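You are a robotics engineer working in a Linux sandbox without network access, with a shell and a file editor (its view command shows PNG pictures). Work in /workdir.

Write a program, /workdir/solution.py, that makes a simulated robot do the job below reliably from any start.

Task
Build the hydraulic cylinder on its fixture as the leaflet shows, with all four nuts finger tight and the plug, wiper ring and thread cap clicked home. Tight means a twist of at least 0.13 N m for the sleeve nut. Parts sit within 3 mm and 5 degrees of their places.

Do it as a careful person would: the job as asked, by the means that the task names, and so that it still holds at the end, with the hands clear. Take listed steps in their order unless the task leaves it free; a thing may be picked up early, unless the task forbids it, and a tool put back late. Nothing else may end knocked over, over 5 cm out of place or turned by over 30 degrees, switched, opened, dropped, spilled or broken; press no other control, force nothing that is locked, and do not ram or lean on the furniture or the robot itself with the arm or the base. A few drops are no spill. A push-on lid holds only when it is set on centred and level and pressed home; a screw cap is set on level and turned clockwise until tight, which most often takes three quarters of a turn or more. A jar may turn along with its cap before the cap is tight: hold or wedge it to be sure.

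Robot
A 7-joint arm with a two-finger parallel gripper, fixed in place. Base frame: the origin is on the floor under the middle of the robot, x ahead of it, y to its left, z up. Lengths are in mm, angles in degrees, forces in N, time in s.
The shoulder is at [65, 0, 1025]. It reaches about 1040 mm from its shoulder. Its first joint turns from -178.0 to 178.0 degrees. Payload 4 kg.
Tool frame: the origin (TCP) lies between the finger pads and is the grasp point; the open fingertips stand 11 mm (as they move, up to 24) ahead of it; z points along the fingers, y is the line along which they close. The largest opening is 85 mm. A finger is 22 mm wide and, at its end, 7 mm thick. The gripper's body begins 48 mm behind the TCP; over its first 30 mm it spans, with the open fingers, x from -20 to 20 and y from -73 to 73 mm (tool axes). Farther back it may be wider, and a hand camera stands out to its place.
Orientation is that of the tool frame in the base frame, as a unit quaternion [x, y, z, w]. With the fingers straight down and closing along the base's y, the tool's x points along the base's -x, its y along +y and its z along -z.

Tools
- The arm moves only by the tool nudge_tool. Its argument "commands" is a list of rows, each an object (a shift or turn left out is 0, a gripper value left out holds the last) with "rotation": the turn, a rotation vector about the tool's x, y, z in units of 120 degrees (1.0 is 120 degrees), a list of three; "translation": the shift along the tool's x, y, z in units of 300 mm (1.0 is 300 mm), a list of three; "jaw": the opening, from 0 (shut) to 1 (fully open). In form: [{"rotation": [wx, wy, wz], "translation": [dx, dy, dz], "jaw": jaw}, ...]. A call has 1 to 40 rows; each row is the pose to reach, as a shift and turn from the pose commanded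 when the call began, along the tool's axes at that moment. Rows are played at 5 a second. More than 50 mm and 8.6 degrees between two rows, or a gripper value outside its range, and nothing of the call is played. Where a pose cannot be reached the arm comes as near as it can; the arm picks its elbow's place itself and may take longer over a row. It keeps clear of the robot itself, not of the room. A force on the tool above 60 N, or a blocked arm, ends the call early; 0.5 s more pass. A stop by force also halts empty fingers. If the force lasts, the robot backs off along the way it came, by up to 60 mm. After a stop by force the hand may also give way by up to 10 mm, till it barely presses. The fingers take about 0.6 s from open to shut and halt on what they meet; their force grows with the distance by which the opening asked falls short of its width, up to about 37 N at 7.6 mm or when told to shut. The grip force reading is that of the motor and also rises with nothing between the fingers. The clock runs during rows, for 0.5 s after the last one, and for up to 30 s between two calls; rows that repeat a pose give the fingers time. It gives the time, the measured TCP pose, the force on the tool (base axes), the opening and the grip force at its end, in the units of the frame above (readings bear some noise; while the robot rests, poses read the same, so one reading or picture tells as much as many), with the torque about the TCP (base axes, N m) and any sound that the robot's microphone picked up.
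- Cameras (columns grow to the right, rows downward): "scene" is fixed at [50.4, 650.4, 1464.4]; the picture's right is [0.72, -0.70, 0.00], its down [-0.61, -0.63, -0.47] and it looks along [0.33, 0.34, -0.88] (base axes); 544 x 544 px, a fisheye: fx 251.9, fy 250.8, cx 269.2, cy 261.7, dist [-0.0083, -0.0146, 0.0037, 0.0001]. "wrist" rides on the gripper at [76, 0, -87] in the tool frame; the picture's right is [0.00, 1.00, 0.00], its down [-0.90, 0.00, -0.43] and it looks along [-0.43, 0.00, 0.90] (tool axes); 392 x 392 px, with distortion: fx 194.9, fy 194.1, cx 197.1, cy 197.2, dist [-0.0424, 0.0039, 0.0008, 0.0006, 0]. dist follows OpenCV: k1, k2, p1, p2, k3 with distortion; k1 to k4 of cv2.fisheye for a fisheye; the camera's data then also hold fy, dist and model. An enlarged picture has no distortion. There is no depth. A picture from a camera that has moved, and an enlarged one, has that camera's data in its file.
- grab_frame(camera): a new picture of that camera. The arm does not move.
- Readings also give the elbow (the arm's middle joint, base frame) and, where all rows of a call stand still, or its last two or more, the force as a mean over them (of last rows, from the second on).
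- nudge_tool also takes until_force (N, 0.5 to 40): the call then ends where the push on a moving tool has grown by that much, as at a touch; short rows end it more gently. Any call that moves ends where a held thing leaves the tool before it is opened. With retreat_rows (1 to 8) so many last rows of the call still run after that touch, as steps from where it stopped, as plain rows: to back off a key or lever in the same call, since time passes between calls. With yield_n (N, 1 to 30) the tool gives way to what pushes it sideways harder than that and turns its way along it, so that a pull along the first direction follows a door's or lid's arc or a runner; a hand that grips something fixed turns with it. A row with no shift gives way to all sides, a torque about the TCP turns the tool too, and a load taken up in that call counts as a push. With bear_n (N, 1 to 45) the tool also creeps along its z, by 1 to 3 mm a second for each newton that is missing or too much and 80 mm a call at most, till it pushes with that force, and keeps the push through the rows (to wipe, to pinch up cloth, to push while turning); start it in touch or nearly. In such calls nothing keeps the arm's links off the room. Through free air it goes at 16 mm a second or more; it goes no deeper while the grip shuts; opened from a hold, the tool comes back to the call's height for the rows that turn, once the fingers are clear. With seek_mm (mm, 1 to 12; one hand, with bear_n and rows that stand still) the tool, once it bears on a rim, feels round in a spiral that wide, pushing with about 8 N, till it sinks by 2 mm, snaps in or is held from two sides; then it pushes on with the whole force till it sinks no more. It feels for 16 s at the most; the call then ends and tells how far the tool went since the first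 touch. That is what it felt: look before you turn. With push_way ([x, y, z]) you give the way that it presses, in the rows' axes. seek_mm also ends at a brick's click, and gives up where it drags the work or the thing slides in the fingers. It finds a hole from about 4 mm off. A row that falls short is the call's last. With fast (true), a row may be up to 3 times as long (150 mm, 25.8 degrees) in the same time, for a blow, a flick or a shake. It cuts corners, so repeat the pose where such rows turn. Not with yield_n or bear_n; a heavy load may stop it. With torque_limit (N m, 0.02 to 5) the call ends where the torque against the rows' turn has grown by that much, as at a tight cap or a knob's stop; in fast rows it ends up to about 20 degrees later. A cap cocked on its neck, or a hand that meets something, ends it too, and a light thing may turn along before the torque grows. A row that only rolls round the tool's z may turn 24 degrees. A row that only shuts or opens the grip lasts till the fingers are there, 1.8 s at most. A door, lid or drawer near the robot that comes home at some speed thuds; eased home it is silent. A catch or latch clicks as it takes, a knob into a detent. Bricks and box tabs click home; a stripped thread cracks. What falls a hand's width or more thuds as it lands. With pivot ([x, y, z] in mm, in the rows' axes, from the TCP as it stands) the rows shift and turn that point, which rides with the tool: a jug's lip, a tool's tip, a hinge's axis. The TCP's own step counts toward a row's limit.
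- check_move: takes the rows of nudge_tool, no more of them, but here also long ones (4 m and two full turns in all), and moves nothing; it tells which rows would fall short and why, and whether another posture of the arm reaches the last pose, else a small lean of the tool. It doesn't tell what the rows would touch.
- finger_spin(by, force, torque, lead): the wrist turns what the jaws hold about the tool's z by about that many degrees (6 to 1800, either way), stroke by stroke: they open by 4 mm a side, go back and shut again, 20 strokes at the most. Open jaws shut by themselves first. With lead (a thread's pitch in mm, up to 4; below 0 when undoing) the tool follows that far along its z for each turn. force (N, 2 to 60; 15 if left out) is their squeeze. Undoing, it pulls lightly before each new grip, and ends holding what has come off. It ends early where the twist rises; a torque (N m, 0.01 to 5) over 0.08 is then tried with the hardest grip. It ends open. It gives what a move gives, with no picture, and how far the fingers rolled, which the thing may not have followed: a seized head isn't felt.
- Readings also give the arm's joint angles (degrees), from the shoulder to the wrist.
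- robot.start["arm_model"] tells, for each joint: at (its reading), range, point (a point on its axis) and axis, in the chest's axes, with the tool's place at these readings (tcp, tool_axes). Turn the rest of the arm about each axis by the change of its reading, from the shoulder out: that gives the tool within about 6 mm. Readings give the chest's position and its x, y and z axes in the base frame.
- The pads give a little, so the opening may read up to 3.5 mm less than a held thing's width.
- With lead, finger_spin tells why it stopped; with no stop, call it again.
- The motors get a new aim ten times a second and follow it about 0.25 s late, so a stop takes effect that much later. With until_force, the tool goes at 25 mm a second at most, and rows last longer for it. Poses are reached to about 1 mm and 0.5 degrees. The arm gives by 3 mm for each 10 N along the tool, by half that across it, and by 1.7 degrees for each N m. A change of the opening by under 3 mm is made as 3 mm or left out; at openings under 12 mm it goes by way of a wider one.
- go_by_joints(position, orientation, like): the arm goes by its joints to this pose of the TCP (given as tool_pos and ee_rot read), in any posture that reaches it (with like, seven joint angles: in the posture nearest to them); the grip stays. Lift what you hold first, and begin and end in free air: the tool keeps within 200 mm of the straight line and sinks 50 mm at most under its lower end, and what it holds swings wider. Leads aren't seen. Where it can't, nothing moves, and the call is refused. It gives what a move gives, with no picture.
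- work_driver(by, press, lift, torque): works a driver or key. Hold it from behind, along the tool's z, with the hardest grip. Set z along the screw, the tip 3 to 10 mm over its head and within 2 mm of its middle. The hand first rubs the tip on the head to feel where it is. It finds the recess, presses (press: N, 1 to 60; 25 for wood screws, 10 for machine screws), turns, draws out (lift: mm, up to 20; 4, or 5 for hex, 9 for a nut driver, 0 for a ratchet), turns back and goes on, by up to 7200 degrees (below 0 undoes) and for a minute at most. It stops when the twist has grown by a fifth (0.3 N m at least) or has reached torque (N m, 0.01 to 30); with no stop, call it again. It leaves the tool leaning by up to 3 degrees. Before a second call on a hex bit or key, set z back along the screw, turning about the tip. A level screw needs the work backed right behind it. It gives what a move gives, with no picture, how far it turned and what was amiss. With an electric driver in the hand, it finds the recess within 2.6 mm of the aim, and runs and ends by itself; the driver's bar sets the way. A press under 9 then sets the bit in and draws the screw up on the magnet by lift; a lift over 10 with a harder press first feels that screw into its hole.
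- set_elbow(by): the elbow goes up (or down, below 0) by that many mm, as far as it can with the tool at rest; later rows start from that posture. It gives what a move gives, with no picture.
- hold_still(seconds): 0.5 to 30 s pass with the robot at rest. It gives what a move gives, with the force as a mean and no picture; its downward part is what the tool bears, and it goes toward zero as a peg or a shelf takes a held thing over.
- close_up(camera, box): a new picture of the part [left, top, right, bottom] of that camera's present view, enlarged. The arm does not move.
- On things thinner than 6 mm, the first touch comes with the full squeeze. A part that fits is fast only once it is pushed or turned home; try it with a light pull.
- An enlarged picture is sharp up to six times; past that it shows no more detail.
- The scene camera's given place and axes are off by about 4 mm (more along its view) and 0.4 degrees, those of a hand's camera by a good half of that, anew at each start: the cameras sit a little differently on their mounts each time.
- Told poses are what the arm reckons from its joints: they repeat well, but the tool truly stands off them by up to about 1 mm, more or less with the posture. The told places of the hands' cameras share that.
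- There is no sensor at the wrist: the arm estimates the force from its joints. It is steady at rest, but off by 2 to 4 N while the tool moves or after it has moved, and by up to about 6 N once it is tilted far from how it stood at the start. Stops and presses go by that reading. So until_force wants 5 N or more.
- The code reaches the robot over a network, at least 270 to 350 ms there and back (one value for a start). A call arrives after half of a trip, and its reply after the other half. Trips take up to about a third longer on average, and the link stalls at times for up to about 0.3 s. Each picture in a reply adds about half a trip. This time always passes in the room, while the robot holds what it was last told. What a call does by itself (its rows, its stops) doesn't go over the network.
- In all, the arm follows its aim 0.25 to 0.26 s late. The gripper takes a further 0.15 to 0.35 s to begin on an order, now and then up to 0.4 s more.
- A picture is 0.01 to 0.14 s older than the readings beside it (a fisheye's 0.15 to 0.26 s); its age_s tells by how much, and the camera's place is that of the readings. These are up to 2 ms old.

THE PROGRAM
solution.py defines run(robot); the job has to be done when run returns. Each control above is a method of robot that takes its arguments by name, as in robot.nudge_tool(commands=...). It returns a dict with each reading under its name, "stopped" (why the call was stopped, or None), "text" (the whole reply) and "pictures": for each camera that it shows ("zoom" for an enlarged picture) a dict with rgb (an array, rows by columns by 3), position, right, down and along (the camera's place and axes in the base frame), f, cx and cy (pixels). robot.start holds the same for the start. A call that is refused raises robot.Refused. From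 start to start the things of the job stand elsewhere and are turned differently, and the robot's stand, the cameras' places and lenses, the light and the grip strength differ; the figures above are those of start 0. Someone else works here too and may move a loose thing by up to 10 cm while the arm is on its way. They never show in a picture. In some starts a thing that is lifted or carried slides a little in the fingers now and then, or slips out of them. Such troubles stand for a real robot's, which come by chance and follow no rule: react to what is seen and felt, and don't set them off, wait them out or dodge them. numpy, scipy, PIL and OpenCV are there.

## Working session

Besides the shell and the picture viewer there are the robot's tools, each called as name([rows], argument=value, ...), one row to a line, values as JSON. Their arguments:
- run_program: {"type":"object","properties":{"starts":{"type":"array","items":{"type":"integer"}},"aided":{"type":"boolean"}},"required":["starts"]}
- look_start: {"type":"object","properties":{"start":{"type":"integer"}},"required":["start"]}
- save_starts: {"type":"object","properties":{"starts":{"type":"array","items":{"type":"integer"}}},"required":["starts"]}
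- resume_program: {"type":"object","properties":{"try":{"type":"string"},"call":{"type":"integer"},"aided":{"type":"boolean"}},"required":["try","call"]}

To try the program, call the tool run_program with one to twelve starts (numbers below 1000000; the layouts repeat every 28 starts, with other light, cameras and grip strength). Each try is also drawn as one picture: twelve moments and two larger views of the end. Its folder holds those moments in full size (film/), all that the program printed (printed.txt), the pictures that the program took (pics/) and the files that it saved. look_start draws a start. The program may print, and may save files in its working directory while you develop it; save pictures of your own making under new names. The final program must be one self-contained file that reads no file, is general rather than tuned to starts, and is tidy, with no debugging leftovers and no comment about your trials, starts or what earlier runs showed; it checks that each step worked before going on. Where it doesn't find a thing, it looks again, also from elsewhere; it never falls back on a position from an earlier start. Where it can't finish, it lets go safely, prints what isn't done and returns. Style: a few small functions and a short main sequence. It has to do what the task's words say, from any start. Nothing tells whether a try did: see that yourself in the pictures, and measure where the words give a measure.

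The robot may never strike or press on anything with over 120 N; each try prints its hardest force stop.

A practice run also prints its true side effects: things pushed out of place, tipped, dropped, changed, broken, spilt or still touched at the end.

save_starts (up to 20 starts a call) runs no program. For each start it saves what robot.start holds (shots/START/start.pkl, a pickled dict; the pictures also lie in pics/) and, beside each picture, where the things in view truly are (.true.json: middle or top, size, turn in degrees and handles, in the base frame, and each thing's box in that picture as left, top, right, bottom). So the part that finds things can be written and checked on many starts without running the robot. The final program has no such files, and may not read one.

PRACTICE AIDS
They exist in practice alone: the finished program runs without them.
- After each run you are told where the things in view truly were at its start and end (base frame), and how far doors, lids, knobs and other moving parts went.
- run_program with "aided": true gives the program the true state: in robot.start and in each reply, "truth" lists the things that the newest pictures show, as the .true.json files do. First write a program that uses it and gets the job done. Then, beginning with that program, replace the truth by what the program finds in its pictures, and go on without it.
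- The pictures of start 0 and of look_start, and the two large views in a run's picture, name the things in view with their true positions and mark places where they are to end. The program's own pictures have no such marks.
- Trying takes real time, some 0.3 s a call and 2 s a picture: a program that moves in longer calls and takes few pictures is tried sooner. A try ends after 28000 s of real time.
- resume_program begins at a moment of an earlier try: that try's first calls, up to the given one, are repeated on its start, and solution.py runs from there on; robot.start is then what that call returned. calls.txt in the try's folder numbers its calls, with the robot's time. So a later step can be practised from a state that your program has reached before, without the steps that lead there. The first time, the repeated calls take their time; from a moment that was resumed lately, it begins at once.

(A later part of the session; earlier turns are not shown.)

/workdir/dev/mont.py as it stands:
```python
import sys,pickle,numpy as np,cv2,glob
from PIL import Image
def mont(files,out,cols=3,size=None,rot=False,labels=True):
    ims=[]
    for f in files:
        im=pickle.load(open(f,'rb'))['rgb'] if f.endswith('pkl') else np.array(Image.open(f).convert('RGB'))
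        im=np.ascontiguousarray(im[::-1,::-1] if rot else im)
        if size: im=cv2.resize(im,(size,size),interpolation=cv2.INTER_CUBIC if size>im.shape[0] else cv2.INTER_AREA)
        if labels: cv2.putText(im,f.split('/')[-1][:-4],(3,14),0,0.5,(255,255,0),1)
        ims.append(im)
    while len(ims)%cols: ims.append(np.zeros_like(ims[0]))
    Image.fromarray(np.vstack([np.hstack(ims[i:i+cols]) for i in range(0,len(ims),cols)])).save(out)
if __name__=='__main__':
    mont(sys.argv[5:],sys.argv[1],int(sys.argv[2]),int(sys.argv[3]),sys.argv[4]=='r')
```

run_program(starts=[2], aided=true)

```text
start 2: the program ran to its end; ended at 124 s after 48 calls; force stops 0; side effects: none; picture: runs/007_start2/film.png
truly, at the start (base frame, mm): barrel seal middle [224.0, 595.0, 754.0], turned -41.0 degrees; cylinder barrel middle [227.0, 389.0, 775.0], turned -119.0 degrees; piston rod middle [46.0, 696.0, 808.0], turned -25.0 degrees; stop tube middle [378.0, 582.0, 751.0], turned 92.0 degrees; gland bush middle [297.0, 646.0, 749.0], turned -123.0 degrees; head cap middle [448.0, 312.0, 754.0], turned -104.0 degrees; sleeve nut middle [442.0, 574.0, 750.0], turned 48.0 degrees; sleeve nut middle [455.0, 185.0, 750.0], turned 172.0 degrees; sleeve nut middle [287.0, 324.0, 750.0], turned 94.0 degrees; sleeve nut middle [467.0, 483.0, 750.0], turned -29.0 degrees; wiper ring middle [518.0, 193.0, 745.0], turned 52.0 degrees; port plug middle [520.0, 449.0, 750.0], turned -17.0 degrees; thread cap middle [529.0, 390.0, 749.0], turned -17.0 degrees; seal rest middle [224.0, 595.0, 746.0], turned -41.0 degrees
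truly, at the end (base frame, mm): barrel seal middle [224.0, 595.0, 754.0], turned -41.0 degrees; cylinder barrel middle [227.0, 389.0, 775.0], turned -119.0 degrees; piston rod middle [46.0, 696.0, 808.0], turned -25.0 degrees; stop tube middle [378.0, 582.0, 751.0], turned 92.0 degrees; gland bush middle [297.0, 646.0, 749.0], turned -123.0 degrees; head cap middle [448.0, 312.0, 754.0], turned -104.0 degrees; sleeve nut middle [442.0, 574.0, 750.0], turned 48.0 degrees; sleeve nut middle [455.0, 185.0, 750.0], turned 172.0 degrees; sleeve nut middle [287.0, 324.0, 750.0], turned 94.0 degrees; sleeve nut middle [467.0, 483.0, 750.0], turned -29.0 degrees; wiper ring middle [518.0, 193.0, 745.0], turned 52.0 degrees; port plug middle [520.0, 449.0, 750.0], turned -17.0 degrees; thread cap middle [529.0, 390.0, 749.0], turned -17.0 degrees; seal rest middle [224.0, 595.0, 746.0], turned -41.0 degrees; cylinder leaflet middle [513.0, 688.0, 873.0], turned -43.0 degrees
, -0.08] gap 85.1 gf 0.1 stop None j [62, 38, 1, 76, 0, 66, 88] 
joints t 32.4 pos [364.6, 456.0, 920.8] err [ 0.  -0.1  0.1] [ 0.  -0.3  0.1] F [-1.7, -1.4, 0.4] T [0.15, -0.24, -0.05] gap 85.1 gf 0.0 stop None j [57, 38, 2, 76, -1, 66, -87] 
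joints t 46.8 pos [327.7, 454.0, 920.6] err [ 0.6  0.3 -0.1] [ 0.2  0.1 -0. ] F [-3.9, -0.9, -1.2] T [0.11, -0.53, 0.02] gap 85.1 gf 0.0 stop None j [57, 36, -4, 80, 2, 64, 158] 
joints t 64.8 pos [341.1, 445.5, 920.8] err [ 0.6 -0.   0.1] [ 0.1 -0.1  0.1] F [-0.5, -1.5, -2.1] T [0.21, -0.2, 0.05] gap 85.1 gf 0.0 stop None j [59, 35, 2, 81, -1, 64, -158] 
joints t 77.8 pos [226.5, 540.0, 932.5] err [-0.8  0.3 -0.3] [ 0.2 -0.2 -0.2] F [-1.5, -1.1, 0.2] T [0.12, -0.23, -0.04] gap 85.1 gf 0.2 stop None j [86, 50, -1, 58, 27, 88, 57] 
joints t 85.7 pos [462.7, 396.0, 932.6] err [-0.  -0.3 -0.2] [ 0.2 -0.1  0.3] F [0.9, 0.5, -1.2] T [-0.04, 0.11, 0.0] gap 85.1 gf 0.1 stop None j [30, 50, 0, 58, -26, 88, -57] 
joints t 95.0 pos [224.0, 401.7, 932.7] err [-0.  -0.2 -0.1] [0.3 0.2 0.1] F [-2.9, 0.0, -0.3] T [0.23, -0.51, -0.12] gap 85.1 gf 0.0 stop None j [82, 16, -3, 121, 48, 35, 86] 
joints t 99.4 pos [339.2, 490.6, 920.6] err [-0.4  0.3 -0.1] [-0.3  0.1 -0. ] F [1.2, 0.1, -2.5] T [-0.21, 0.03, 0.0] gap 85.1 gf 0.1 stop None j [60, 40, 0, 71, 0, 69, 43] 
joints t 105.8 pos [366.9, 473.4, 920.5] err [-0.4 -0.  -0.2] [ 0.  -0.2  0. ] F [-0.3, -1.7, -1.5] T [0.15, -0.09, -0.01] gap 85.1 gf 0.0 stop None j [58, 40, 1, 72, -1, 68, -43] 
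joints t 109.8 pos [350.0, 350.3, 1050.1] err [0.  0.3 0.1] [ 0.   0.  -0.1] F [0.1, 0.3, 0.1] T [-0.05, 0.12, -0.07] gap 85.1 gf 0.0 stop None j [50, 20, 0, 81, 0, 79, -5] 
move t 111.9 pos [349.8, 350.5, 1050.0] err [-0.2  0.5  0. ] [ 0.   0.  -0.1] F [0.2, 0.4, 0.2] T [-0.06, 0.13, -0.07] gap 85.1 gf 0.0 stop None j [50, 20, 0, 81, 0, 79, -5] ['mean force: [0.17, 0.37, 0.21]']
move t 115.3 pos [349.8, 350.5, 1050.0] err [-0.2  0.5  0. ] [ 0.   0.  -0.1] F [0.1, 0.3, 0.3] T [-0.06, 0.13, -0.08] gap 49.1 gf 0.1 stop None j [50, 20, 0, 81, 0, 79, -5] ['mean force: [0.17, 0.36, 0.23]']
move t 118.8 pos [349.8, 350.5, 1050.0] err [-0.2  0.5  0. ] [ 0.   0.  -0.1] F [0.2, 0.4, 0.2] T [-0.04, 0.14, -0.07] gap 17.3 gf 0.1 stop None j [50, 20, 0, 81, 0, 79, -5] ['mean force: [0.18, 0.36, 0.24]']
move t 122.3 pos [349.8, 350.5, 1050.0] err [-0.2  0.5  0. ] [ 0.   0.  -0.1] F [0.2, 0.4, 0.1] T [-0.05, 0.13, -0.07] gap 0.0 gf 28.0 stop None j [50, 20, 0, 81, 0, 79, -5] ['mean force: [0.19, 0.38, 0.24]']
```

```bash
cd /workdir; R=$(ls -d runs/*start2 | tail -1); python3 dev/mont.py v/a.png 4 392 n $R/fix*.pkl $R/jaw*.pkl; python3 dev/mont.py v/b.png 4 392 n $R/tip*.pkl
```

```text
(no output)
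```

View /workdir/v/a.png

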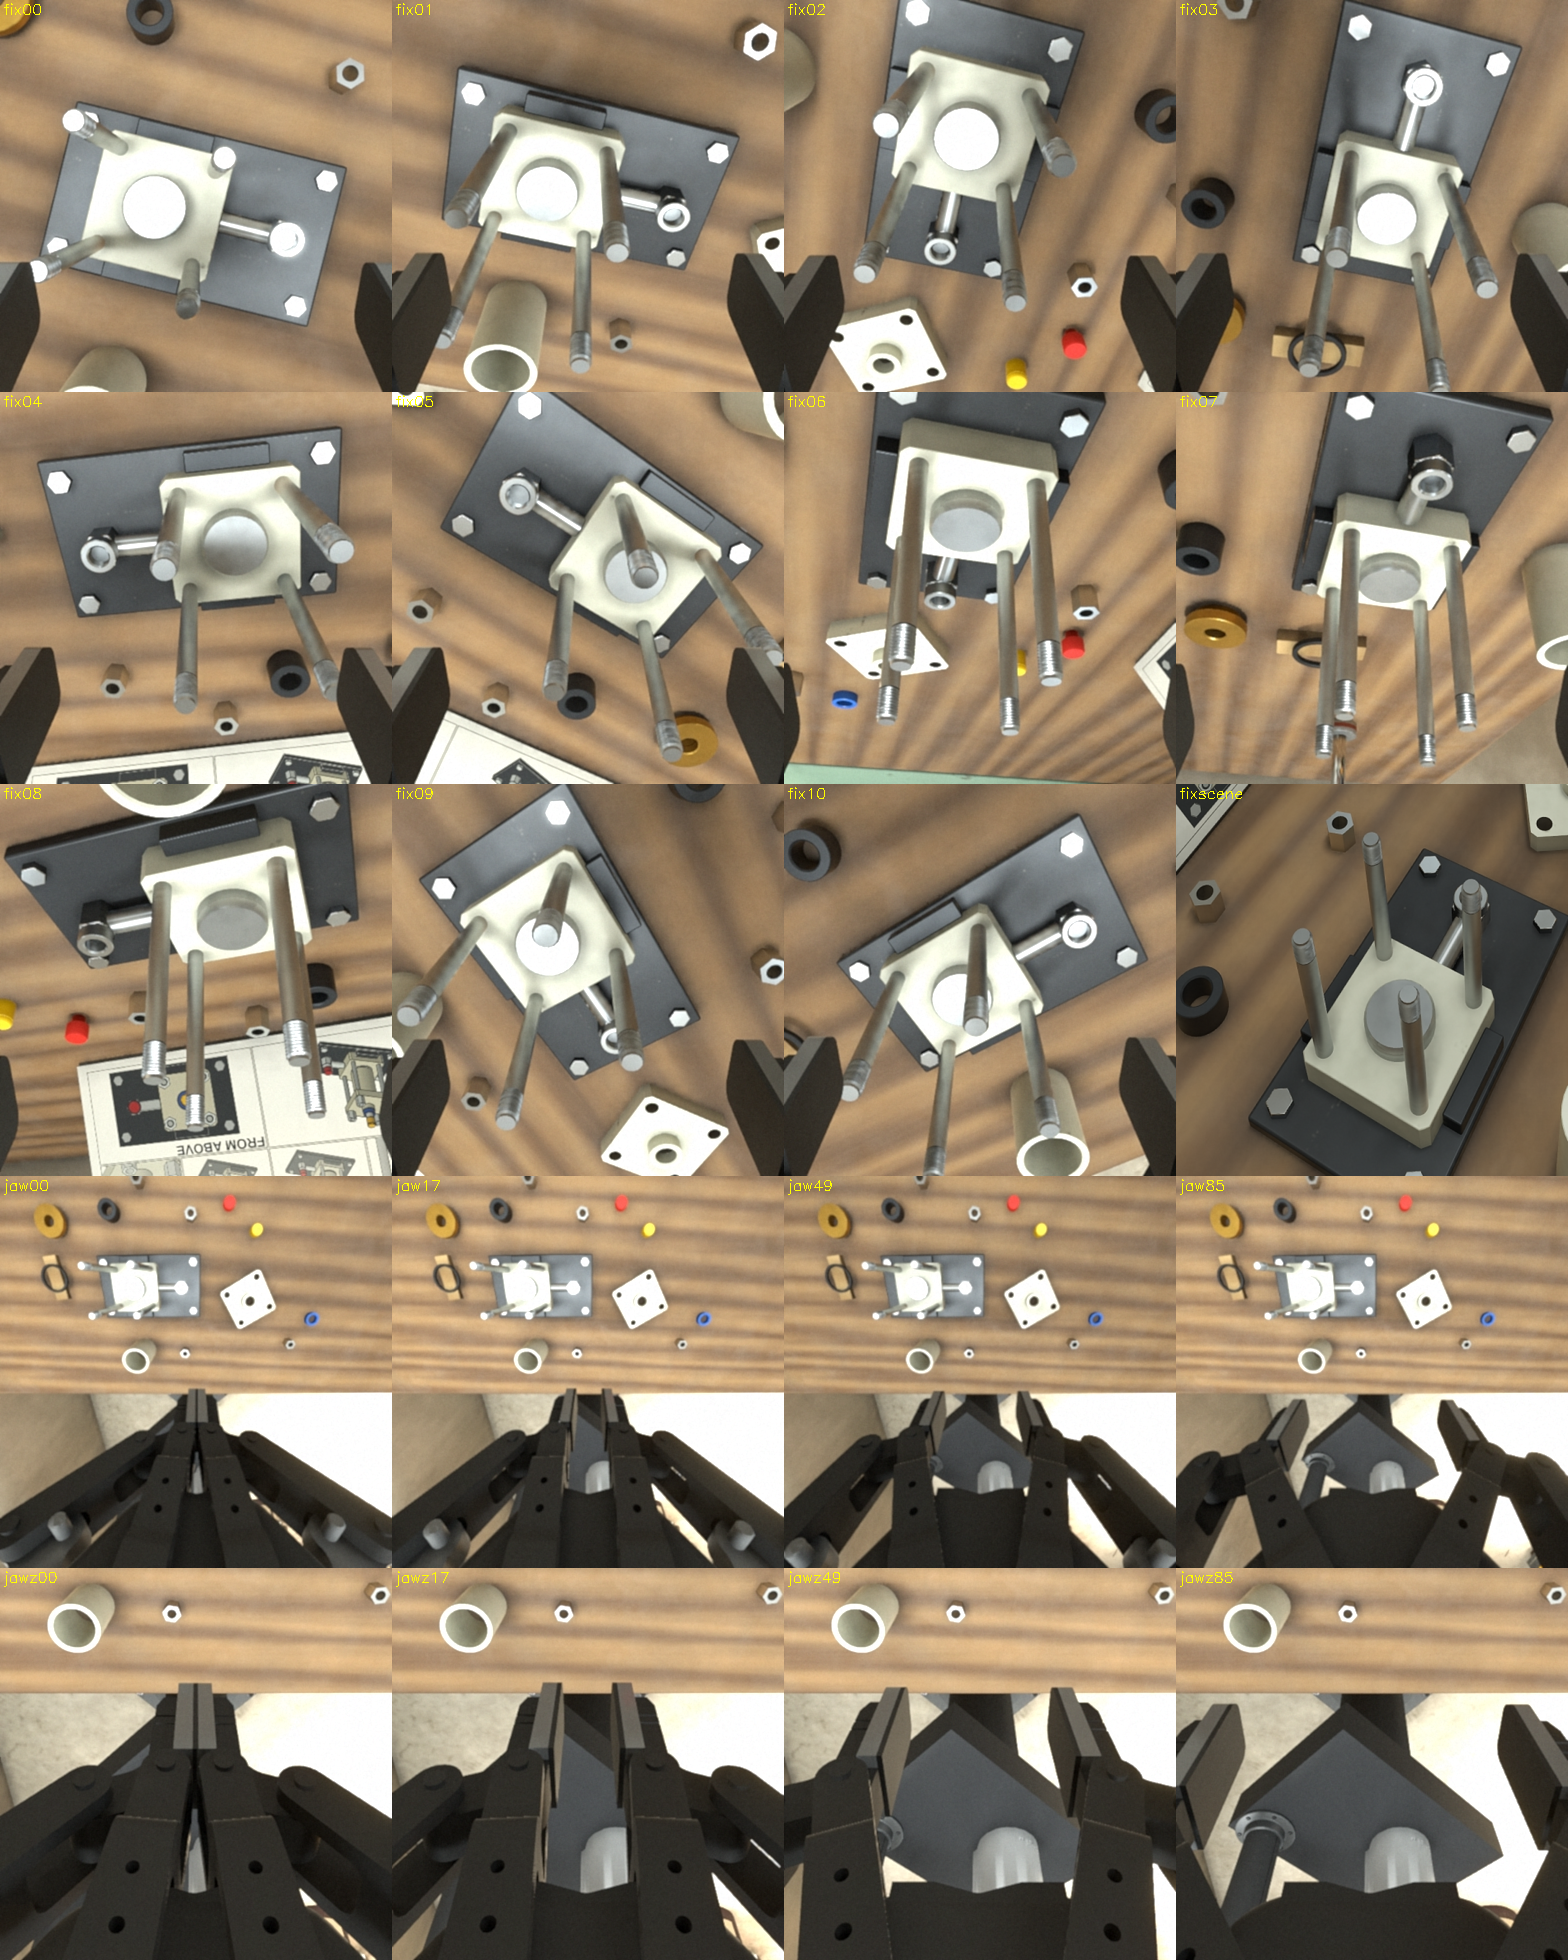

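```bash
cd /workdir; cat > dev/tri.py <<'E'
import pickle,numpy as np
D='runs/007_start2/'
def L(n): return pickle.load(open(D+n+'.pkl','rb'))
def tri(obs):
    A=np.zeros((3,3));b=np.zeros(3);rs=[]
    for n,u,v in obs:
        c=L(n); d=c['along']+c['right']*(u-c['cx'])/c['f']+c['down']*(v-c['cy'])/c['f']; d/=np.linalg.norm(d)
        M=np.eye(3)-np.outer(d,d); A+=M; b+=M@c['position']; rs.append((M,c['position']))
    p=np.linalg.solve(A,b); return p.round(1),[round(np.linalg.norm(M@(p-o)),1) for M,o in rs]
print('spigot',tri([('fix01',156,192),('fix02',183,140),('fix04',236,151),('fix03',211,217)]))
print('port',tri([('fix01',281,215),('fix02',155,248),('fix04',99,163),('fix03',247,87)]))
print('tipA',tri([('fix01',65,215),('fix02',101,125),('fix03',133,370)]))
print('tipB',tri([('fix01',225,252),('fix02',80,273),('fix04',185,313),('fix03',311,289)]))
print('tipC',tri([('fix01',188,365),('fix02',231,302),('fix04',163,176),('fix03',161,257)]))
print('tipB',tri([('fix01',225,252),('fix02',80,273),('fix04',185,313)]))
print('tipC',tri([('fix01',188,365),('fix02',231,302),('fix04',163,176)]))
print('tipD',tri([('fix01',54,340),('fix02',279,165),('fix04',341,160)]))
print('bolt',tri([('fix01',81,94),('fix04',321,189),('fix02',133,13)]))
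print('bolt',tri([('fix01',325,153),('fix04',89,212)]))
print('bolt',tri([('fix01',284,258),('fix04',59,91),('fix02',208,268)]))
print('plate',tri([('fix01',346,137),('fix04',77,224)]))
print('plate',tri([('fix01',292,269),('fix04',38,71)]))
print('plate',tri([('fix01',67,68),('fix04',335,199)]))
print({k:v for k,v in L('fix01').items() if k!='rgb'})
print(pickle.load(open(D+'read01.pk','rb'))['text'])
E
python3 dev/tri.py
```

```text
spigot (array([318.1, 474.3, 772.2]), [np.float64(0.9), np.float64(1.2), np.float64(1.5), np.float64(0.9)])
port (array([376.2, 416. , 764.7]), [np.float64(1.0), np.float64(0.7), np.float64(0.5), np.float64(0.7)])
tipA (array([299.8, 502.6, 866.5]), [np.float64(17.4), np.float64(37.8), np.float64(22.4)])
tipB (array([336.9, 449.7, 881.5]), [np.float64(33.5), np.float64(25.4), np.float64(21.0), np.float64(22.2)])
tipC (array([341.6, 458.4, 879.5]), [np.float64(19.8), np.float64(23.1), np.float64(35.5), np.float64(24.9)])
tipB (array([341.1, 457.9, 879.2]), [np.float64(25.1), np.float64(33.6), np.float64(15.4)])
tipC (array([331.7, 453.1, 885.5]), [np.float64(8.1), np.float64(32.1), np.float64(28.1)])
tipD (array([293. , 491.7, 887.3]), [np.float64(8.7), np.float64(31.6), np.float64(27.3)])
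bolt (array([288.8, 520.5, 780.4]), [np.float64(38.3), np.float64(13.5), np.float64(49.5)])
bolt (array([420.6, 431.5, 745.5]), [np.float64(0.3), np.float64(0.3)])
bolt (array([367.7, 411.3, 794. ]), [np.float64(5.3), np.float64(40.4), np.float64(43.5)])
plate (array([438.1, 430.9, 738.5]), [np.float64(0.2), np.float64(0.2)])
plate (array([361. , 354.9, 738.8]), [np.float64(0.5), np.float64(0.5)])
plate (array([307.3, 562.2, 739.1]), [np.float64(0.6), np.float64(0.6)])
{'position': array([ 396.8,  552.8, 1006.9]), 'right': array([ 0.855 , -0.5185, -0.001 ]), 'down': array([-0.4687, -0.7737,  0.4263]), 'along': array([-0.2218, -0.364 , -0.9046]), 'f': 418.9, 'cx': 197.4, 'cy': 196.5, 'age_s': 0.035}
clock: 14.9
tool_pos: [356.9, 487.8, 919.9]
ee_rot: [0.871, 0.491, 0.001, 0.0]
wrist_force: [-2.2, -0.6, -0.6]
ft_torque: [-0.01, -0.38, 0.12]
finger_gap: 85.1
grasp_force: 0.0
joint angles: [59.2, 41.1, 1.2, 69.9, -0.8, 68.9, 0.8]
elbow: [206.1, 234.9, 1341.9]
chest position: [0.0, 0.0, 1024.9]
chest axes: [[1.0, 0.0, 0.0], [0.0, 1.0, 0.0], [0.0, 0.0, 1.0]]
```

```bash
cd /workdir; R=runs/007_start2; python3 dev/mont.py v/b.png 3 520 n $R/tip01.pkl $R/tip06.pkl $R/tip08.pkl $R/fix07.pkl $R/fix06.pkl $R/fix00.pkl
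```

```text
(no output)
```

View /workdir/v/b.png

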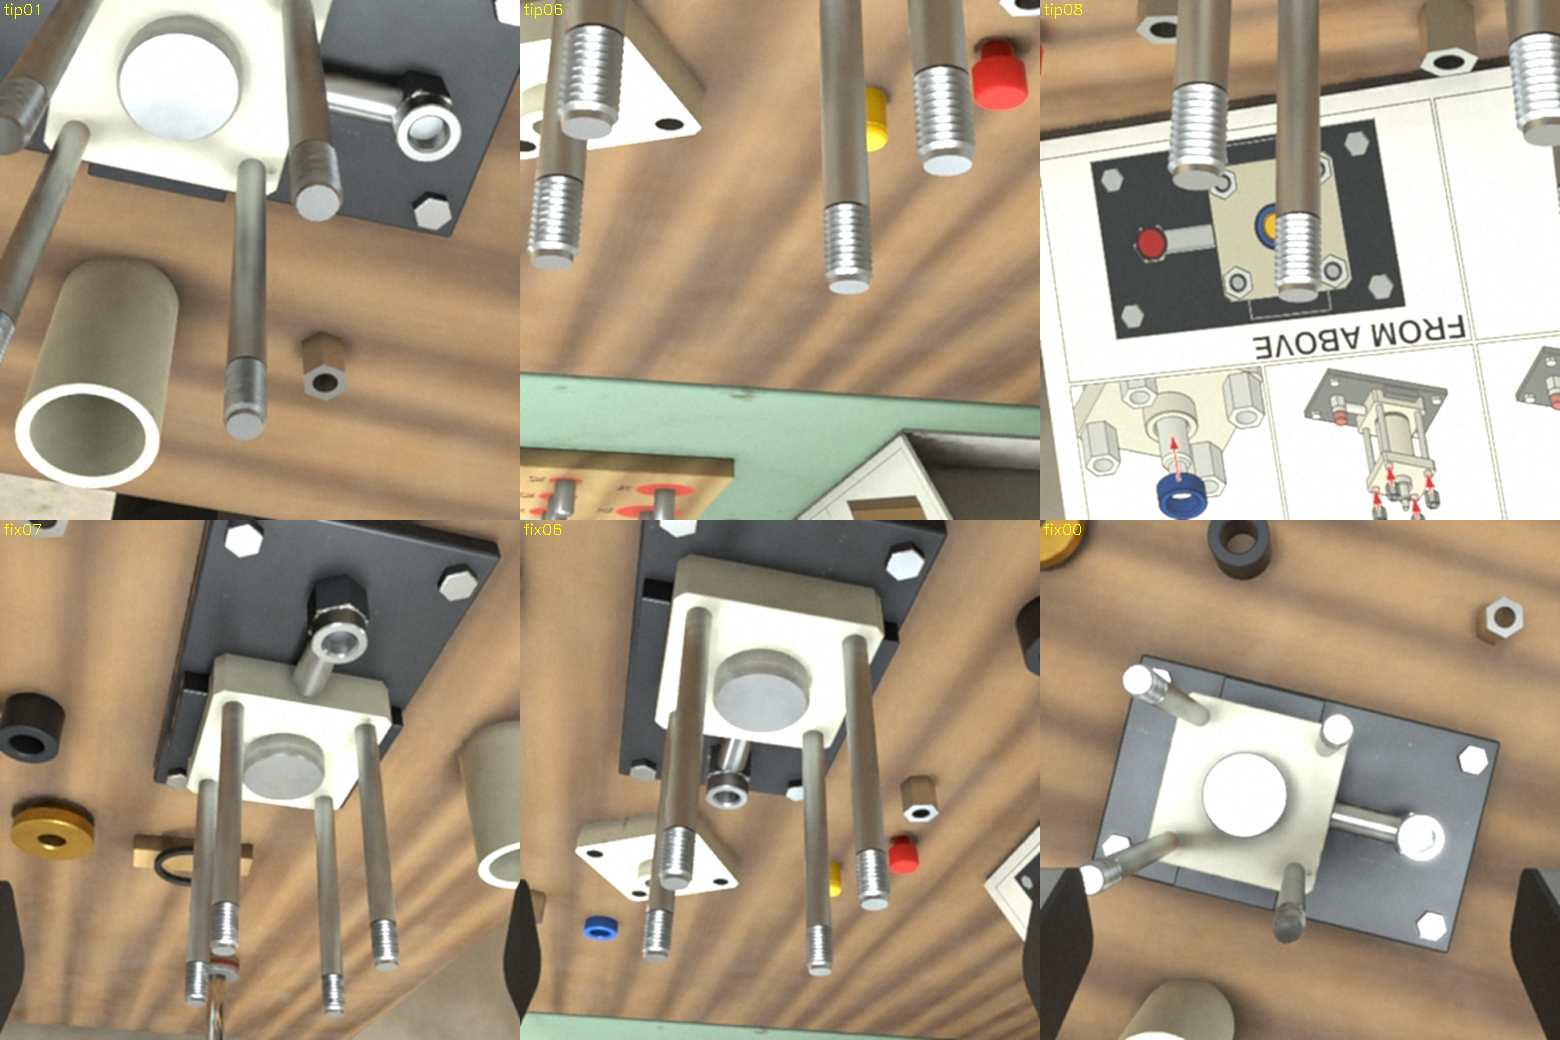

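```bash
cd /workdir; cat > dev/ef.py <<'E'
import pickle,numpy as np,cv2
from scipy.spatial.transform import Rotation as Rot
from scipy.optimize import least_squares
from PIL import Image
class View:
    def __init__(s,c):
        s.c=c; s.o0=np.array(c['position'],float)
        A=np.array([c['right'],c['down'],c['along']]).T; u,_,vt=np.linalg.svd(A); s.A0=u@vt
        s.img=cv2.GaussianBlur(np.sqrt(c['rgb'].astype(np.float32)/255),(0,0),0.7); s.cal(np.zeros(7))
    def cal(s,h):
        s.o=s.o0+s.A0@h[:3]; s.A=s.A0@Rot.from_rotvec(h[3:6],degrees=True).as_matrix(); s.f=s.c['f']*(1+h[6]/100); return s
    def proj(s,P):
        v=(P-s.o)@s.A; return v[...,:2]/v[...,2:]*s.f+[s.c['cx'],s.c['cy']]
    def edges(s,P,T,reach):
        uv=s.proj(P); t=s.proj(P+0.05*T)-uv; n=t[:,::-1]*[1,-1]/np.linalg.norm(t,axis=1,keepdims=True)
        k=np.arange(-reach-1,reach+1.01,0.5); q=(uv[:,None]+k[None,:,None]*n[:,None]).astype(np.float32)
        S=cv2.remap(s.img,q[...,0],q[...,1],cv2.INTER_CUBIC,borderMode=cv2.BORDER_REPLICATE)
        g=np.linalg.norm(S[:,2:]-S[:,:-2],axis=2); k=k[1:-1]
        pk=(g[:,1:-1]>=g[:,2:])&(g[:,1:-1]>=g[:,:-2])
        i=np.argmax(pk*np.minimum(g[:,1:-1],0.08)*np.exp(-0.5*(k[1:-1]/reach)**2*2),1)+1; r=np.arange(len(i))
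        a,b,c=g[r,i-1],g[r,i],g[r,i+1]; d=k[i]+0.25*np.clip((a-c)/np.minimum(a-2*b+c,-1e-9),-1,1)
        ok=pk[r,i-1]&(b>0.02)&(uv>3).all(1)&(uv<s.img.shape[0]-4).all(1)
        return uv+d[:,None]*n,n,ok
def circle(c,r,n=40):
    a=np.arange(n)*2*np.pi/n; u=np.c_[np.cos(a),np.sin(a),0*a]
    return np.array(c)+r*u,np.c_[-u[:,1],u[:,0],0*a]
def poly(V,z,n=10):
    V=np.c_[np.array(V,float),np.full(len(V),z)]; W=np.roll(V,-1,0); t=np.linspace(0.12,0.88,n)[:,None,None]
    return (V+(W-V)*t).reshape(-1,3),np.tile((W-V)/np.linalg.norm(W-V,axis=1,keepdims=True),(n,1))
def flank(c,r,z0,z1,eye,n=12):
    d=eye[:2]-np.array(c[:2]); a=np.arctan2(d[1],d[0]); b=np.arccos(min(r/np.linalg.norm(d),1))
    P=np.array([[c[0]+r*np.cos(a+s*b),c[1]+r*np.sin(a+s*b),z] for s in(-1,1) for z in np.linspace(z0,z1,n)])
    return P,np.tile([0,0,1.],(2*n,1))
def hidden(P,eye,cyl):
    h=np.zeros(len(P),bool); D=eye-P
    for x,y,r,z0,z1 in cyl:
        t0=np.maximum((z0-P[:,2])/D[:,2],0); t1=(z1-P[:,2])/D[:,2]
        w=np.array([x,y])-P[:,:2]; t=np.clip((w*D[:,:2]).sum(1)/(D[:,:2]**2).sum(1),t0,np.maximum(t1,t0))
        h|=(t1>t0+1e-4)&(np.linalg.norm(w-t[:,None]*D[:,:2],axis=1)<r)
    return h
def draw(v,P,ok=None,sc=2):
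    im=cv2.resize(v.c['rgb'],None,fx=sc,fy=sc,interpolation=cv2.INTER_CUBIC)
    for i,p in enumerate(v.proj(P)):
        if np.abs(p).max()<2000: cv2.circle(im,tuple(((p+0.5)*sc*16-8).astype(int)),14,(255,0,0) if ok is not None and not ok[i] else (0,255,0),-1,cv2.LINE_AA,4)
    return im
E
cat > dev/fitfix.py <<'E'
import sys; sys.path.insert(0,'dev')
from ef import *
D='runs/007_start2/'
V=[View(pickle.load(open(D+f'{k}{i:02d}.pkl','rb'))) for k in ('fix','tip') for i in range(11)]
G=dict(x=318.1,y=474.3,yaw=-45,zs=772,rs=19,px=82,zp=765,rpo=9.5,rpi=6,a=30,zt=884,rt=4,rr=5,zc=762,hc=40,x0=-70,x1=115,hw=55,zb=744,h0=0,h1=0,h2=0,h3=0,h4=0,h5=0,h6=0)
K=list(G)
def model(g,v):
    v.cal(np.array([g[f'h{i}'] for i in range(7)]))
    R=Rot.from_euler('z',g['yaw'],degrees=True); o=np.array([g['x'],g['y'],0]); eye=R.inv().apply(v.o-o)
    rods=[(i*g['a'],j*g['a']) for i in(-1,1) for j in(-1,1)]
    hc=g['hc']
    E=[circle([0,0,g['zs']],g['rs']),circle([g['px'],0,g['zp']],g['rpo'],24),circle([g['px'],0,g['zp']],g['rpi'],24),
       poly([(hc,hc),(-hc,hc),(-hc,-hc),(hc,-hc)],g['zc']),poly([(g['x1'],g['hw']),(g['x0'],g['hw']),(g['x0'],-g['hw']),(g['x1'],-g['hw'])],g['zb'])]
    E+=[circle([*r,g['zt']],g['rt'],20) for r in rods]+[flank(r,g['rr'],g['zc']+5,g['zt']-22,eye) for r in rods]
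    P=np.vstack([e[0] for e in E]); T=np.vstack([e[1] for e in E]); lab=np.concatenate([[i]*len(e[0]) for i,e in enumerate(E)])
    vis=~hidden(P,eye,[(*r,4.8,760,g['zt']-0.5) for r in rods]+[(0,0,38,740,g['zc']-1)])
    return R.apply(P)+o,R.apply(T),vis,lab
x=np.array([G[k] for k in K],float)
for reach in (12,8,8,5,5,3,3,2,2):
    g=dict(zip(K,x)); M=[]
    for v in V:
        P,T,vis,lab=model(g,v); q,n,ok=v.edges(P,T,reach); M.append((q,n,ok&vis))
    def f(x):
        g=dict(zip(K,x)); return np.concatenate([((v.proj(model(g,v)[0])-q)*n).sum(1)[ok] for v,(q,n,ok) in zip(V,M)]+[[g['h6']*float(sys.argv[1])]])
    r=least_squares(f,x,loss='cauchy',f_scale=reach/4,max_nfev=6); x=r.x
    print(reach,np.median(np.abs(r.fun)).round(2),len(r.fun))
g=dict(zip(K,x)); print({k:round(float(v),2) for k,v in g.items()})
ims=[]
for i in (1,7,12,17):
    P,T,vis,lab=model(g,V[i]); ims.append(draw(V[i],P[vis],M[i][2][vis]))
Image.fromarray(np.vstack([np.hstack(ims[:2]),np.hstack(ims[2:])])).save('v/a.png')
E
time python3 dev/fitfix.py 0.01
```

```text
12 0.68 4863
8 0.5 4836
8 0.44 4843
5 0.38 4665
5 0.38 4648
3 0.35 4490
3 0.34 4466
2 0.31 4379
2 0.3 4357
{'x': 317.97, 'y': 474.45, 'yaw': -45.04, 'zs': 783.65, 'rs': 18.39, 'px': 82.5, 'zp': 776.46, 'rpo': 10.52, 'rpi': 7.07, 'a': 30.17, 'zt': 891.33, 'rt': 4.86, 'rr': 4.84, 'zc': 771.6, 'hc': 40.24, 'x0': -70.5, 'x1': 115.59, 'hw': 55.25, 'zb': 748.38, 'h0': -0.12, 'h1': 1.83, 'h2': -7.33, 'h3': -0.39, 'h4': -0.07, 'h5': -0.05, 'h6': 0.0}
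real	0m27.345s
user	0m31.834s
sys	0m0.152s
```

View /workdir/v/a.png

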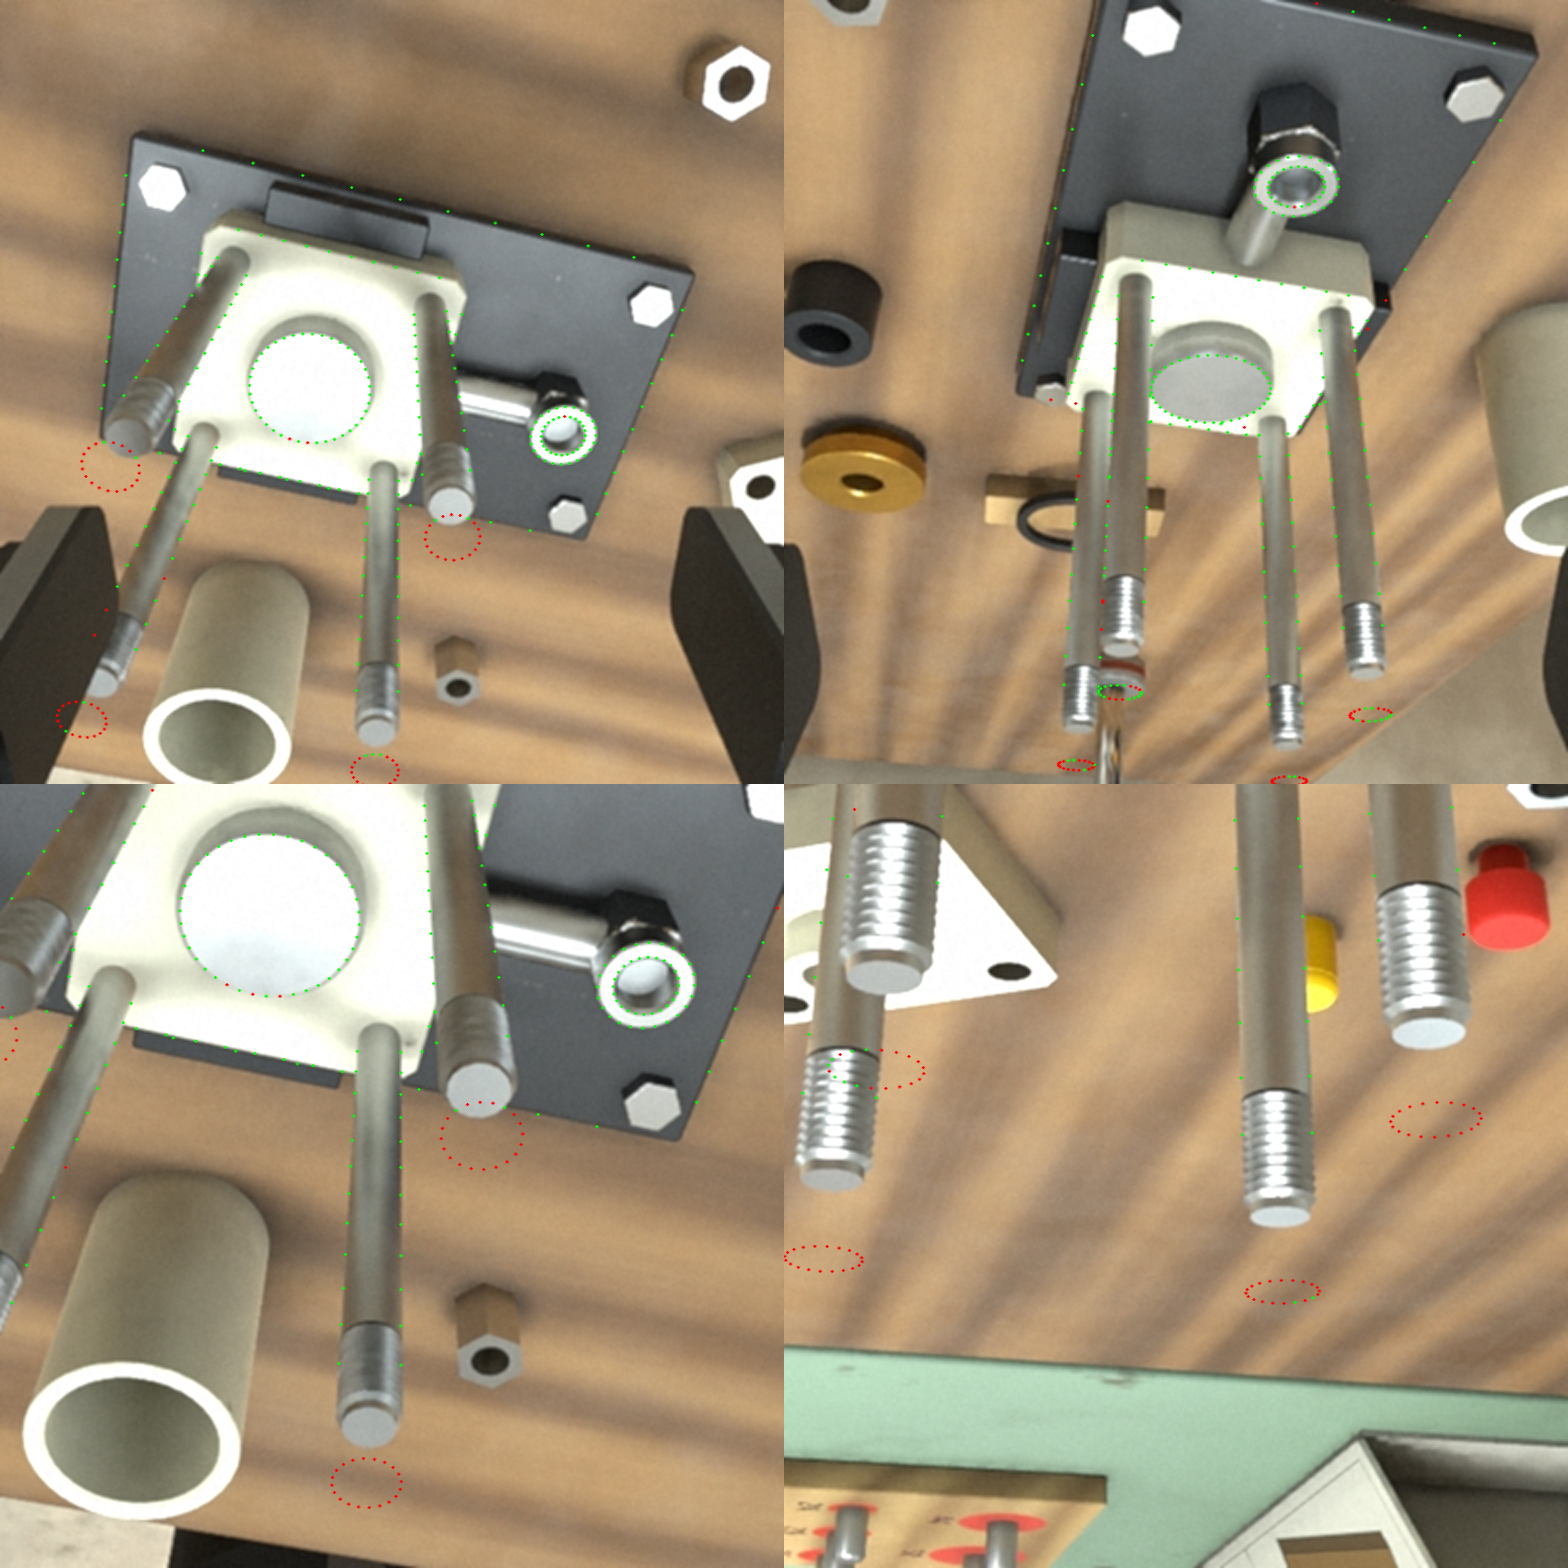

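```bash
cd /workdir; sed -i 's/^G=dict.*/G=dict(x=317.97,y=474.45,yaw=-45.04,zs=783.6,rs=18.4,px=82.5,zp=776.4,rpo=10.5,rpi=7,a=30.1,zt=876,rt=3.9,rr=4.85,zc=771.6,hc=40.2,x0=-70.5,x1=115.5,hw=55.2,zb=748.4,h0=-0.12,h1=1.83,h2=-7.3,h3=-0.39,h4=-0.07,h5=-0.05,h6=0.1)/' dev/fitfix.py; python3 dev/fitfix.py 0.01; python3 -c "
from PIL import Image
Image.open('v/a.png').crop((0,784,1568,1568)).save('v/a.png')"
```

```text
12 0.54 5663
8 0.64 3937
8 0.62 3936
5 0.55 3887
5 0.52 3882
3 0.46 3817
3 0.44 3823
2 0.4 3713
2 0.39 3711
{'x': 319.38, 'y': 474.37, 'yaw': -45.59, 'zs': 783.93, 'rs': 17.46, 'px': 78.29, 'zp': 777.08, 'rpo': 9.99, 'rpi': 6.7, 'a': 28.76, 'zt': 875.67, 'rt': 3.84, 'rr': 25547781572283.3, 'zc': 772.54, 'hc': 38.25, 'x0': -66.73, 'x1': 109.64, 'hw': 52.42, 'zb': 750.99, 'h0': 0.66, 'h1': 0.42, 'h2': 7.71, 'h3': -0.65, 'h4': -0.28, 'h5': 0.46, 'h6': -0.87}/workdir/dev/ef.py:31: RuntimeWarning: invalid value encountered in arccos
  d=eye[:2]-np.array(c[:2]); a=np.arctan2(d[1],d[0]); b=np.arccos(min(r/np.linalg.norm(d),1))
```

View /workdir/v/a.png

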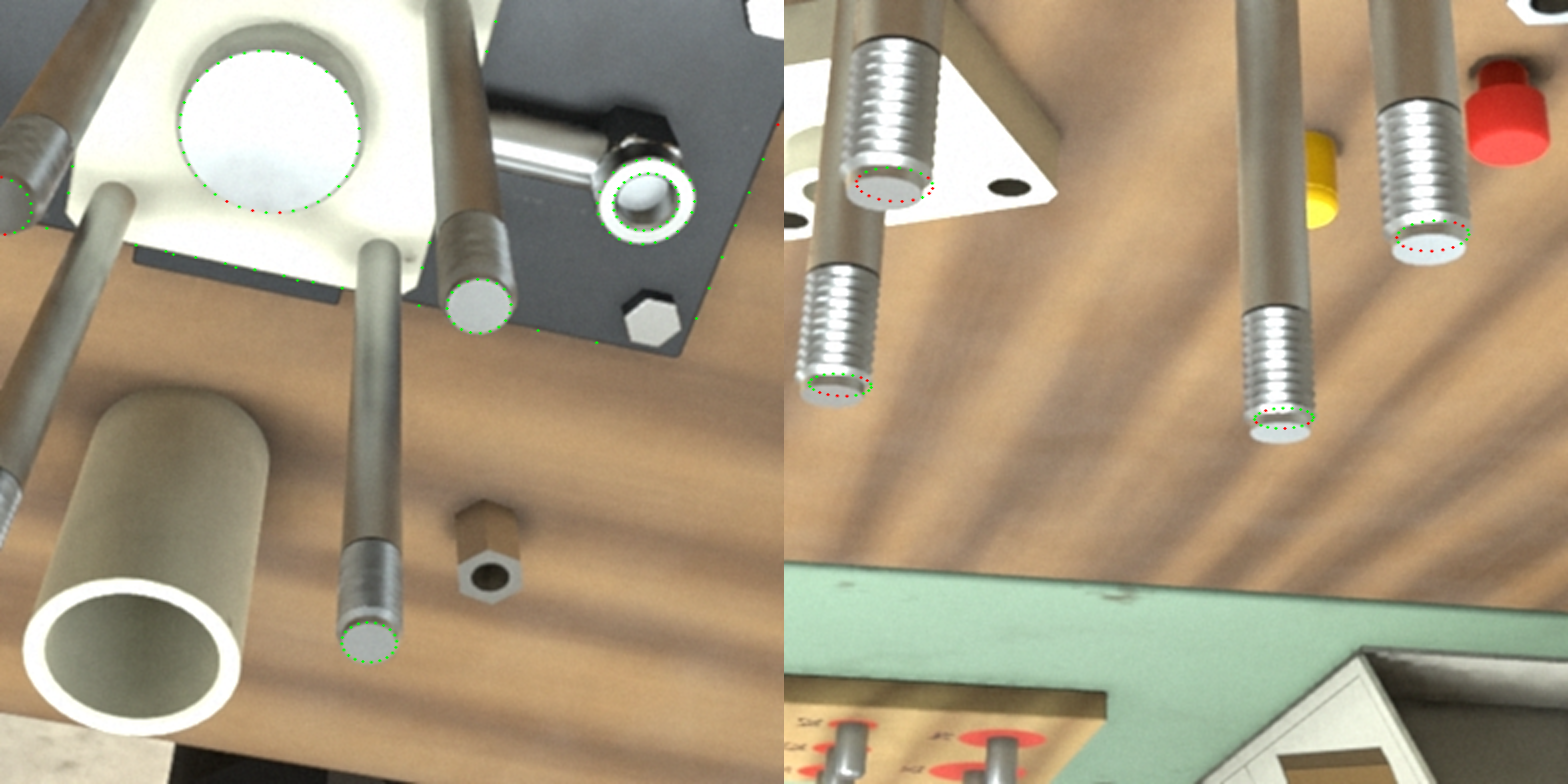

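```bash
cd /workdir; cat >> dev/ef.py <<'E'
def gn(f,x,x0,sig,scale,iters=3):
    for _ in range(iters):
        r=f(x); J=np.array([(f(x+1e-3*e)-r)/1e-3 for e in np.eye(len(x))]).T
        w=1/(1+(r/scale)**2)/scale**2/4
        H=J.T@(J*w[:,None])+np.diag(1/sig**2)
        x=x-np.linalg.solve(H,J.T@(w*r)+(x-x0)/sig**2)
    return x,f(x),np.sqrt(np.diag(np.linalg.inv(H)))
E
python3 - <<'E'
s=open('dev/fitfix.py').read()
s=s.replace("zt=876","zt=878").replace("x=np.array([G[k] for k in K],float)","G.update(eval(sys.argv[1])); x=np.array([G[k] for k in K],float); x0=x.copy(); sig=np.array([0.001 if k in eval(sys.argv[1]) else 5 for k in K])")
s=s.replace("+[[g['h6']*float(sys.argv[1])]]","").replace("r=least_squares(f,x,loss='cauchy',f_scale=reach/4,max_nfev=6); x=r.x","x,r,sd=gn(f,x,x0,sig,reach/4)").replace("r.fun","r").replace("(12,8,8,5,5,3,3,2,2)","(6,5,5,3,3,2,2)")
s=s.replace("ims=[]","print(dict(zip(K,sd.round(2).tolist()))); print([round(float(np.median(np.abs(((v.proj(model(g,v)[0])-q)*n).sum(1)[ok]))),2) for v,(q,n,ok) in zip(V,M)])\nims=[]")
open('dev/fitfix.py','w').write(s)
E
python3 dev/fitfix.py "{}" | tail -4; python3 dev/fitfix.py "dict(a=30,px=82,h6=0)" | tail -4
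```

```text
2 0.39 5358
{'x': 318.32, 'y': 474.39, 'yaw': -45.09, 'zs': 783.65, 'rs': 18.16, 'px': 81.44, 'zp': 776.6, 'rpo': 10.39, 'rpi': 6.96, 'a': 29.8, 'zt': 877.89, 'rt': 4.31, 'rr': 4.78, 'zc': 771.89, 'hc': 39.76, 'x0': -69.41, 'x1': 113.9, 'hw': 54.34, 'zb': 749.84, 'h0': 0.0, 'h1': 0.21, 'h2': -0.12, 'h3': -0.72, 'h4': -0.1, 'h5': -0.02, 'h6': -1.46}
{'x': 0.08, 'y': 0.02, 'yaw': 0.03, 'zs': 0.1, 'rs': 0.06, 'px': 0.24, 'zp': 0.1, 'rpo': 0.05, 'rpi': 0.04, 'a': 0.08, 'zt': 0.21, 'rt': 0.02, 'rr': 0.02, 'zc': 0.11, 'hc': 0.12, 'x0': 0.22, 'x1': 0.33, 'hw': 0.16, 'zb': 0.16, 'h0': 0.06, 'h1': 0.07, 'h2': 0.49, 'h3': 0.02, 'h4': 0.01, 'h5': 0.03, 'h6': 0.17}
[0.42, 0.3, 0.3, 0.37, 0.52, 0.31, 0.5, 0.47, 0.57, 0.33, 0.41, 0.36, 0.3, 0.33, 0.43, 0.33, 0.42, 1.06, 0.71, 0.87, 0.33, 0.29]
2 0.37 5339
{'x': 318.13, 'y': 474.44, 'yaw': -45.06, 'zs': 783.7, 'rs': 18.27, 'px': 82.0, 'zp': 776.47, 'rpo': 10.45, 'rpi': 7.01, 'a': 30.0, 'zt': 878.84, 'rt': 4.28, 'rr': 4.8, 'zc': 771.83, 'hc': 39.94, 'x0': -69.62, 'x1': 114.39, 'hw': 54.5, 'zb': 749.71, 'h0': 0.03, 'h1': 0.25, 'h2': -5.24, 'h3': -0.72, 'h4': -0.1, 'h5': -0.03, 'h6': -0.0}
{'x': 0.01, 'y': 0.02, 'yaw': 0.03, 'zs': 0.09, 'rs': 0.03, 'px': 0.0, 'zp': 0.09, 'rpo': 0.03, 'rpi': 0.04, 'a': 0.0, 'zt': 0.06, 'rt': 0.02, 'rr': 0.01, 'zc': 0.1, 'hc': 0.03, 'x0': 0.09, 'x1': 0.08, 'hw': 0.06, 'zb': 0.14, 'h0': 0.06, 'h1': 0.07, 'h2': 0.09, 'h3': 0.02, 'h4': 0.01, 'h5': 0.03, 'h6': 0.0}
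[0.34, 0.35, 0.34, 0.34, 0.46, 0.31, 0.39, 0.4, 0.59, 0.28, 0.33, 0.36, 0.29, 0.36, 0.43, 0.38, 0.38, 0.78, 0.62, 0.64, 0.32, 0.29]
```

```bash
cd /workdir; python3 dev/fitfix.py "dict(a=30,px=82,rt=3.8)" | tail -3;  python3 -c "
from PIL import Image
Image.open('v/a.png').crop((0,784,1568,1568)).save('v/a.png')"
```

```text
{'x': 318.16, 'y': 474.45, 'yaw': -45.13, 'zs': 783.57, 'rs': 18.28, 'px': 82.0, 'zp': 776.55, 'rpo': 10.45, 'rpi': 6.99, 'a': 30.0, 'zt': 878.11, 'rt': 3.8, 'rr': 4.85, 'zc': 771.82, 'hc': 40.02, 'x0': -69.8, 'x1': 114.59, 'hw': 54.54, 'zb': 749.95, 'h0': -0.06, 'h1': -0.35, 'h2': -0.61, 'h3': -0.85, 'h4': -0.08, 'h5': 0.01, 'h6': -1.9}
{'x': 0.02, 'y': 0.02, 'yaw': 0.05, 'zs': 0.1, 'rs': 0.03, 'px': 0.0, 'zp': 0.1, 'rpo': 0.04, 'rpi': 0.04, 'a': 0.0, 'zt': 0.07, 'rt': 0.0, 'rr': 5.0, 'zc': 0.11, 'hc': 0.04, 'x0': 0.1, 'x1': 0.09, 'hw': 0.06, 'zb': 0.14, 'h0': 0.09, 'h1': 0.07, 'h2': 0.3, 'h3': 0.02, 'h4': 0.02, 'h5': 0.04, 'h6': 0.14}
[0.45, 0.4, 0.32, 0.37, 0.44, 0.4, 0.42, 0.66, 0.79, 0.3, 0.42, 0.42, 0.33, 0.45, 0.42, 0.42, 0.52, 0.98, 0.78, 1.3, 0.46, 0.34]
```

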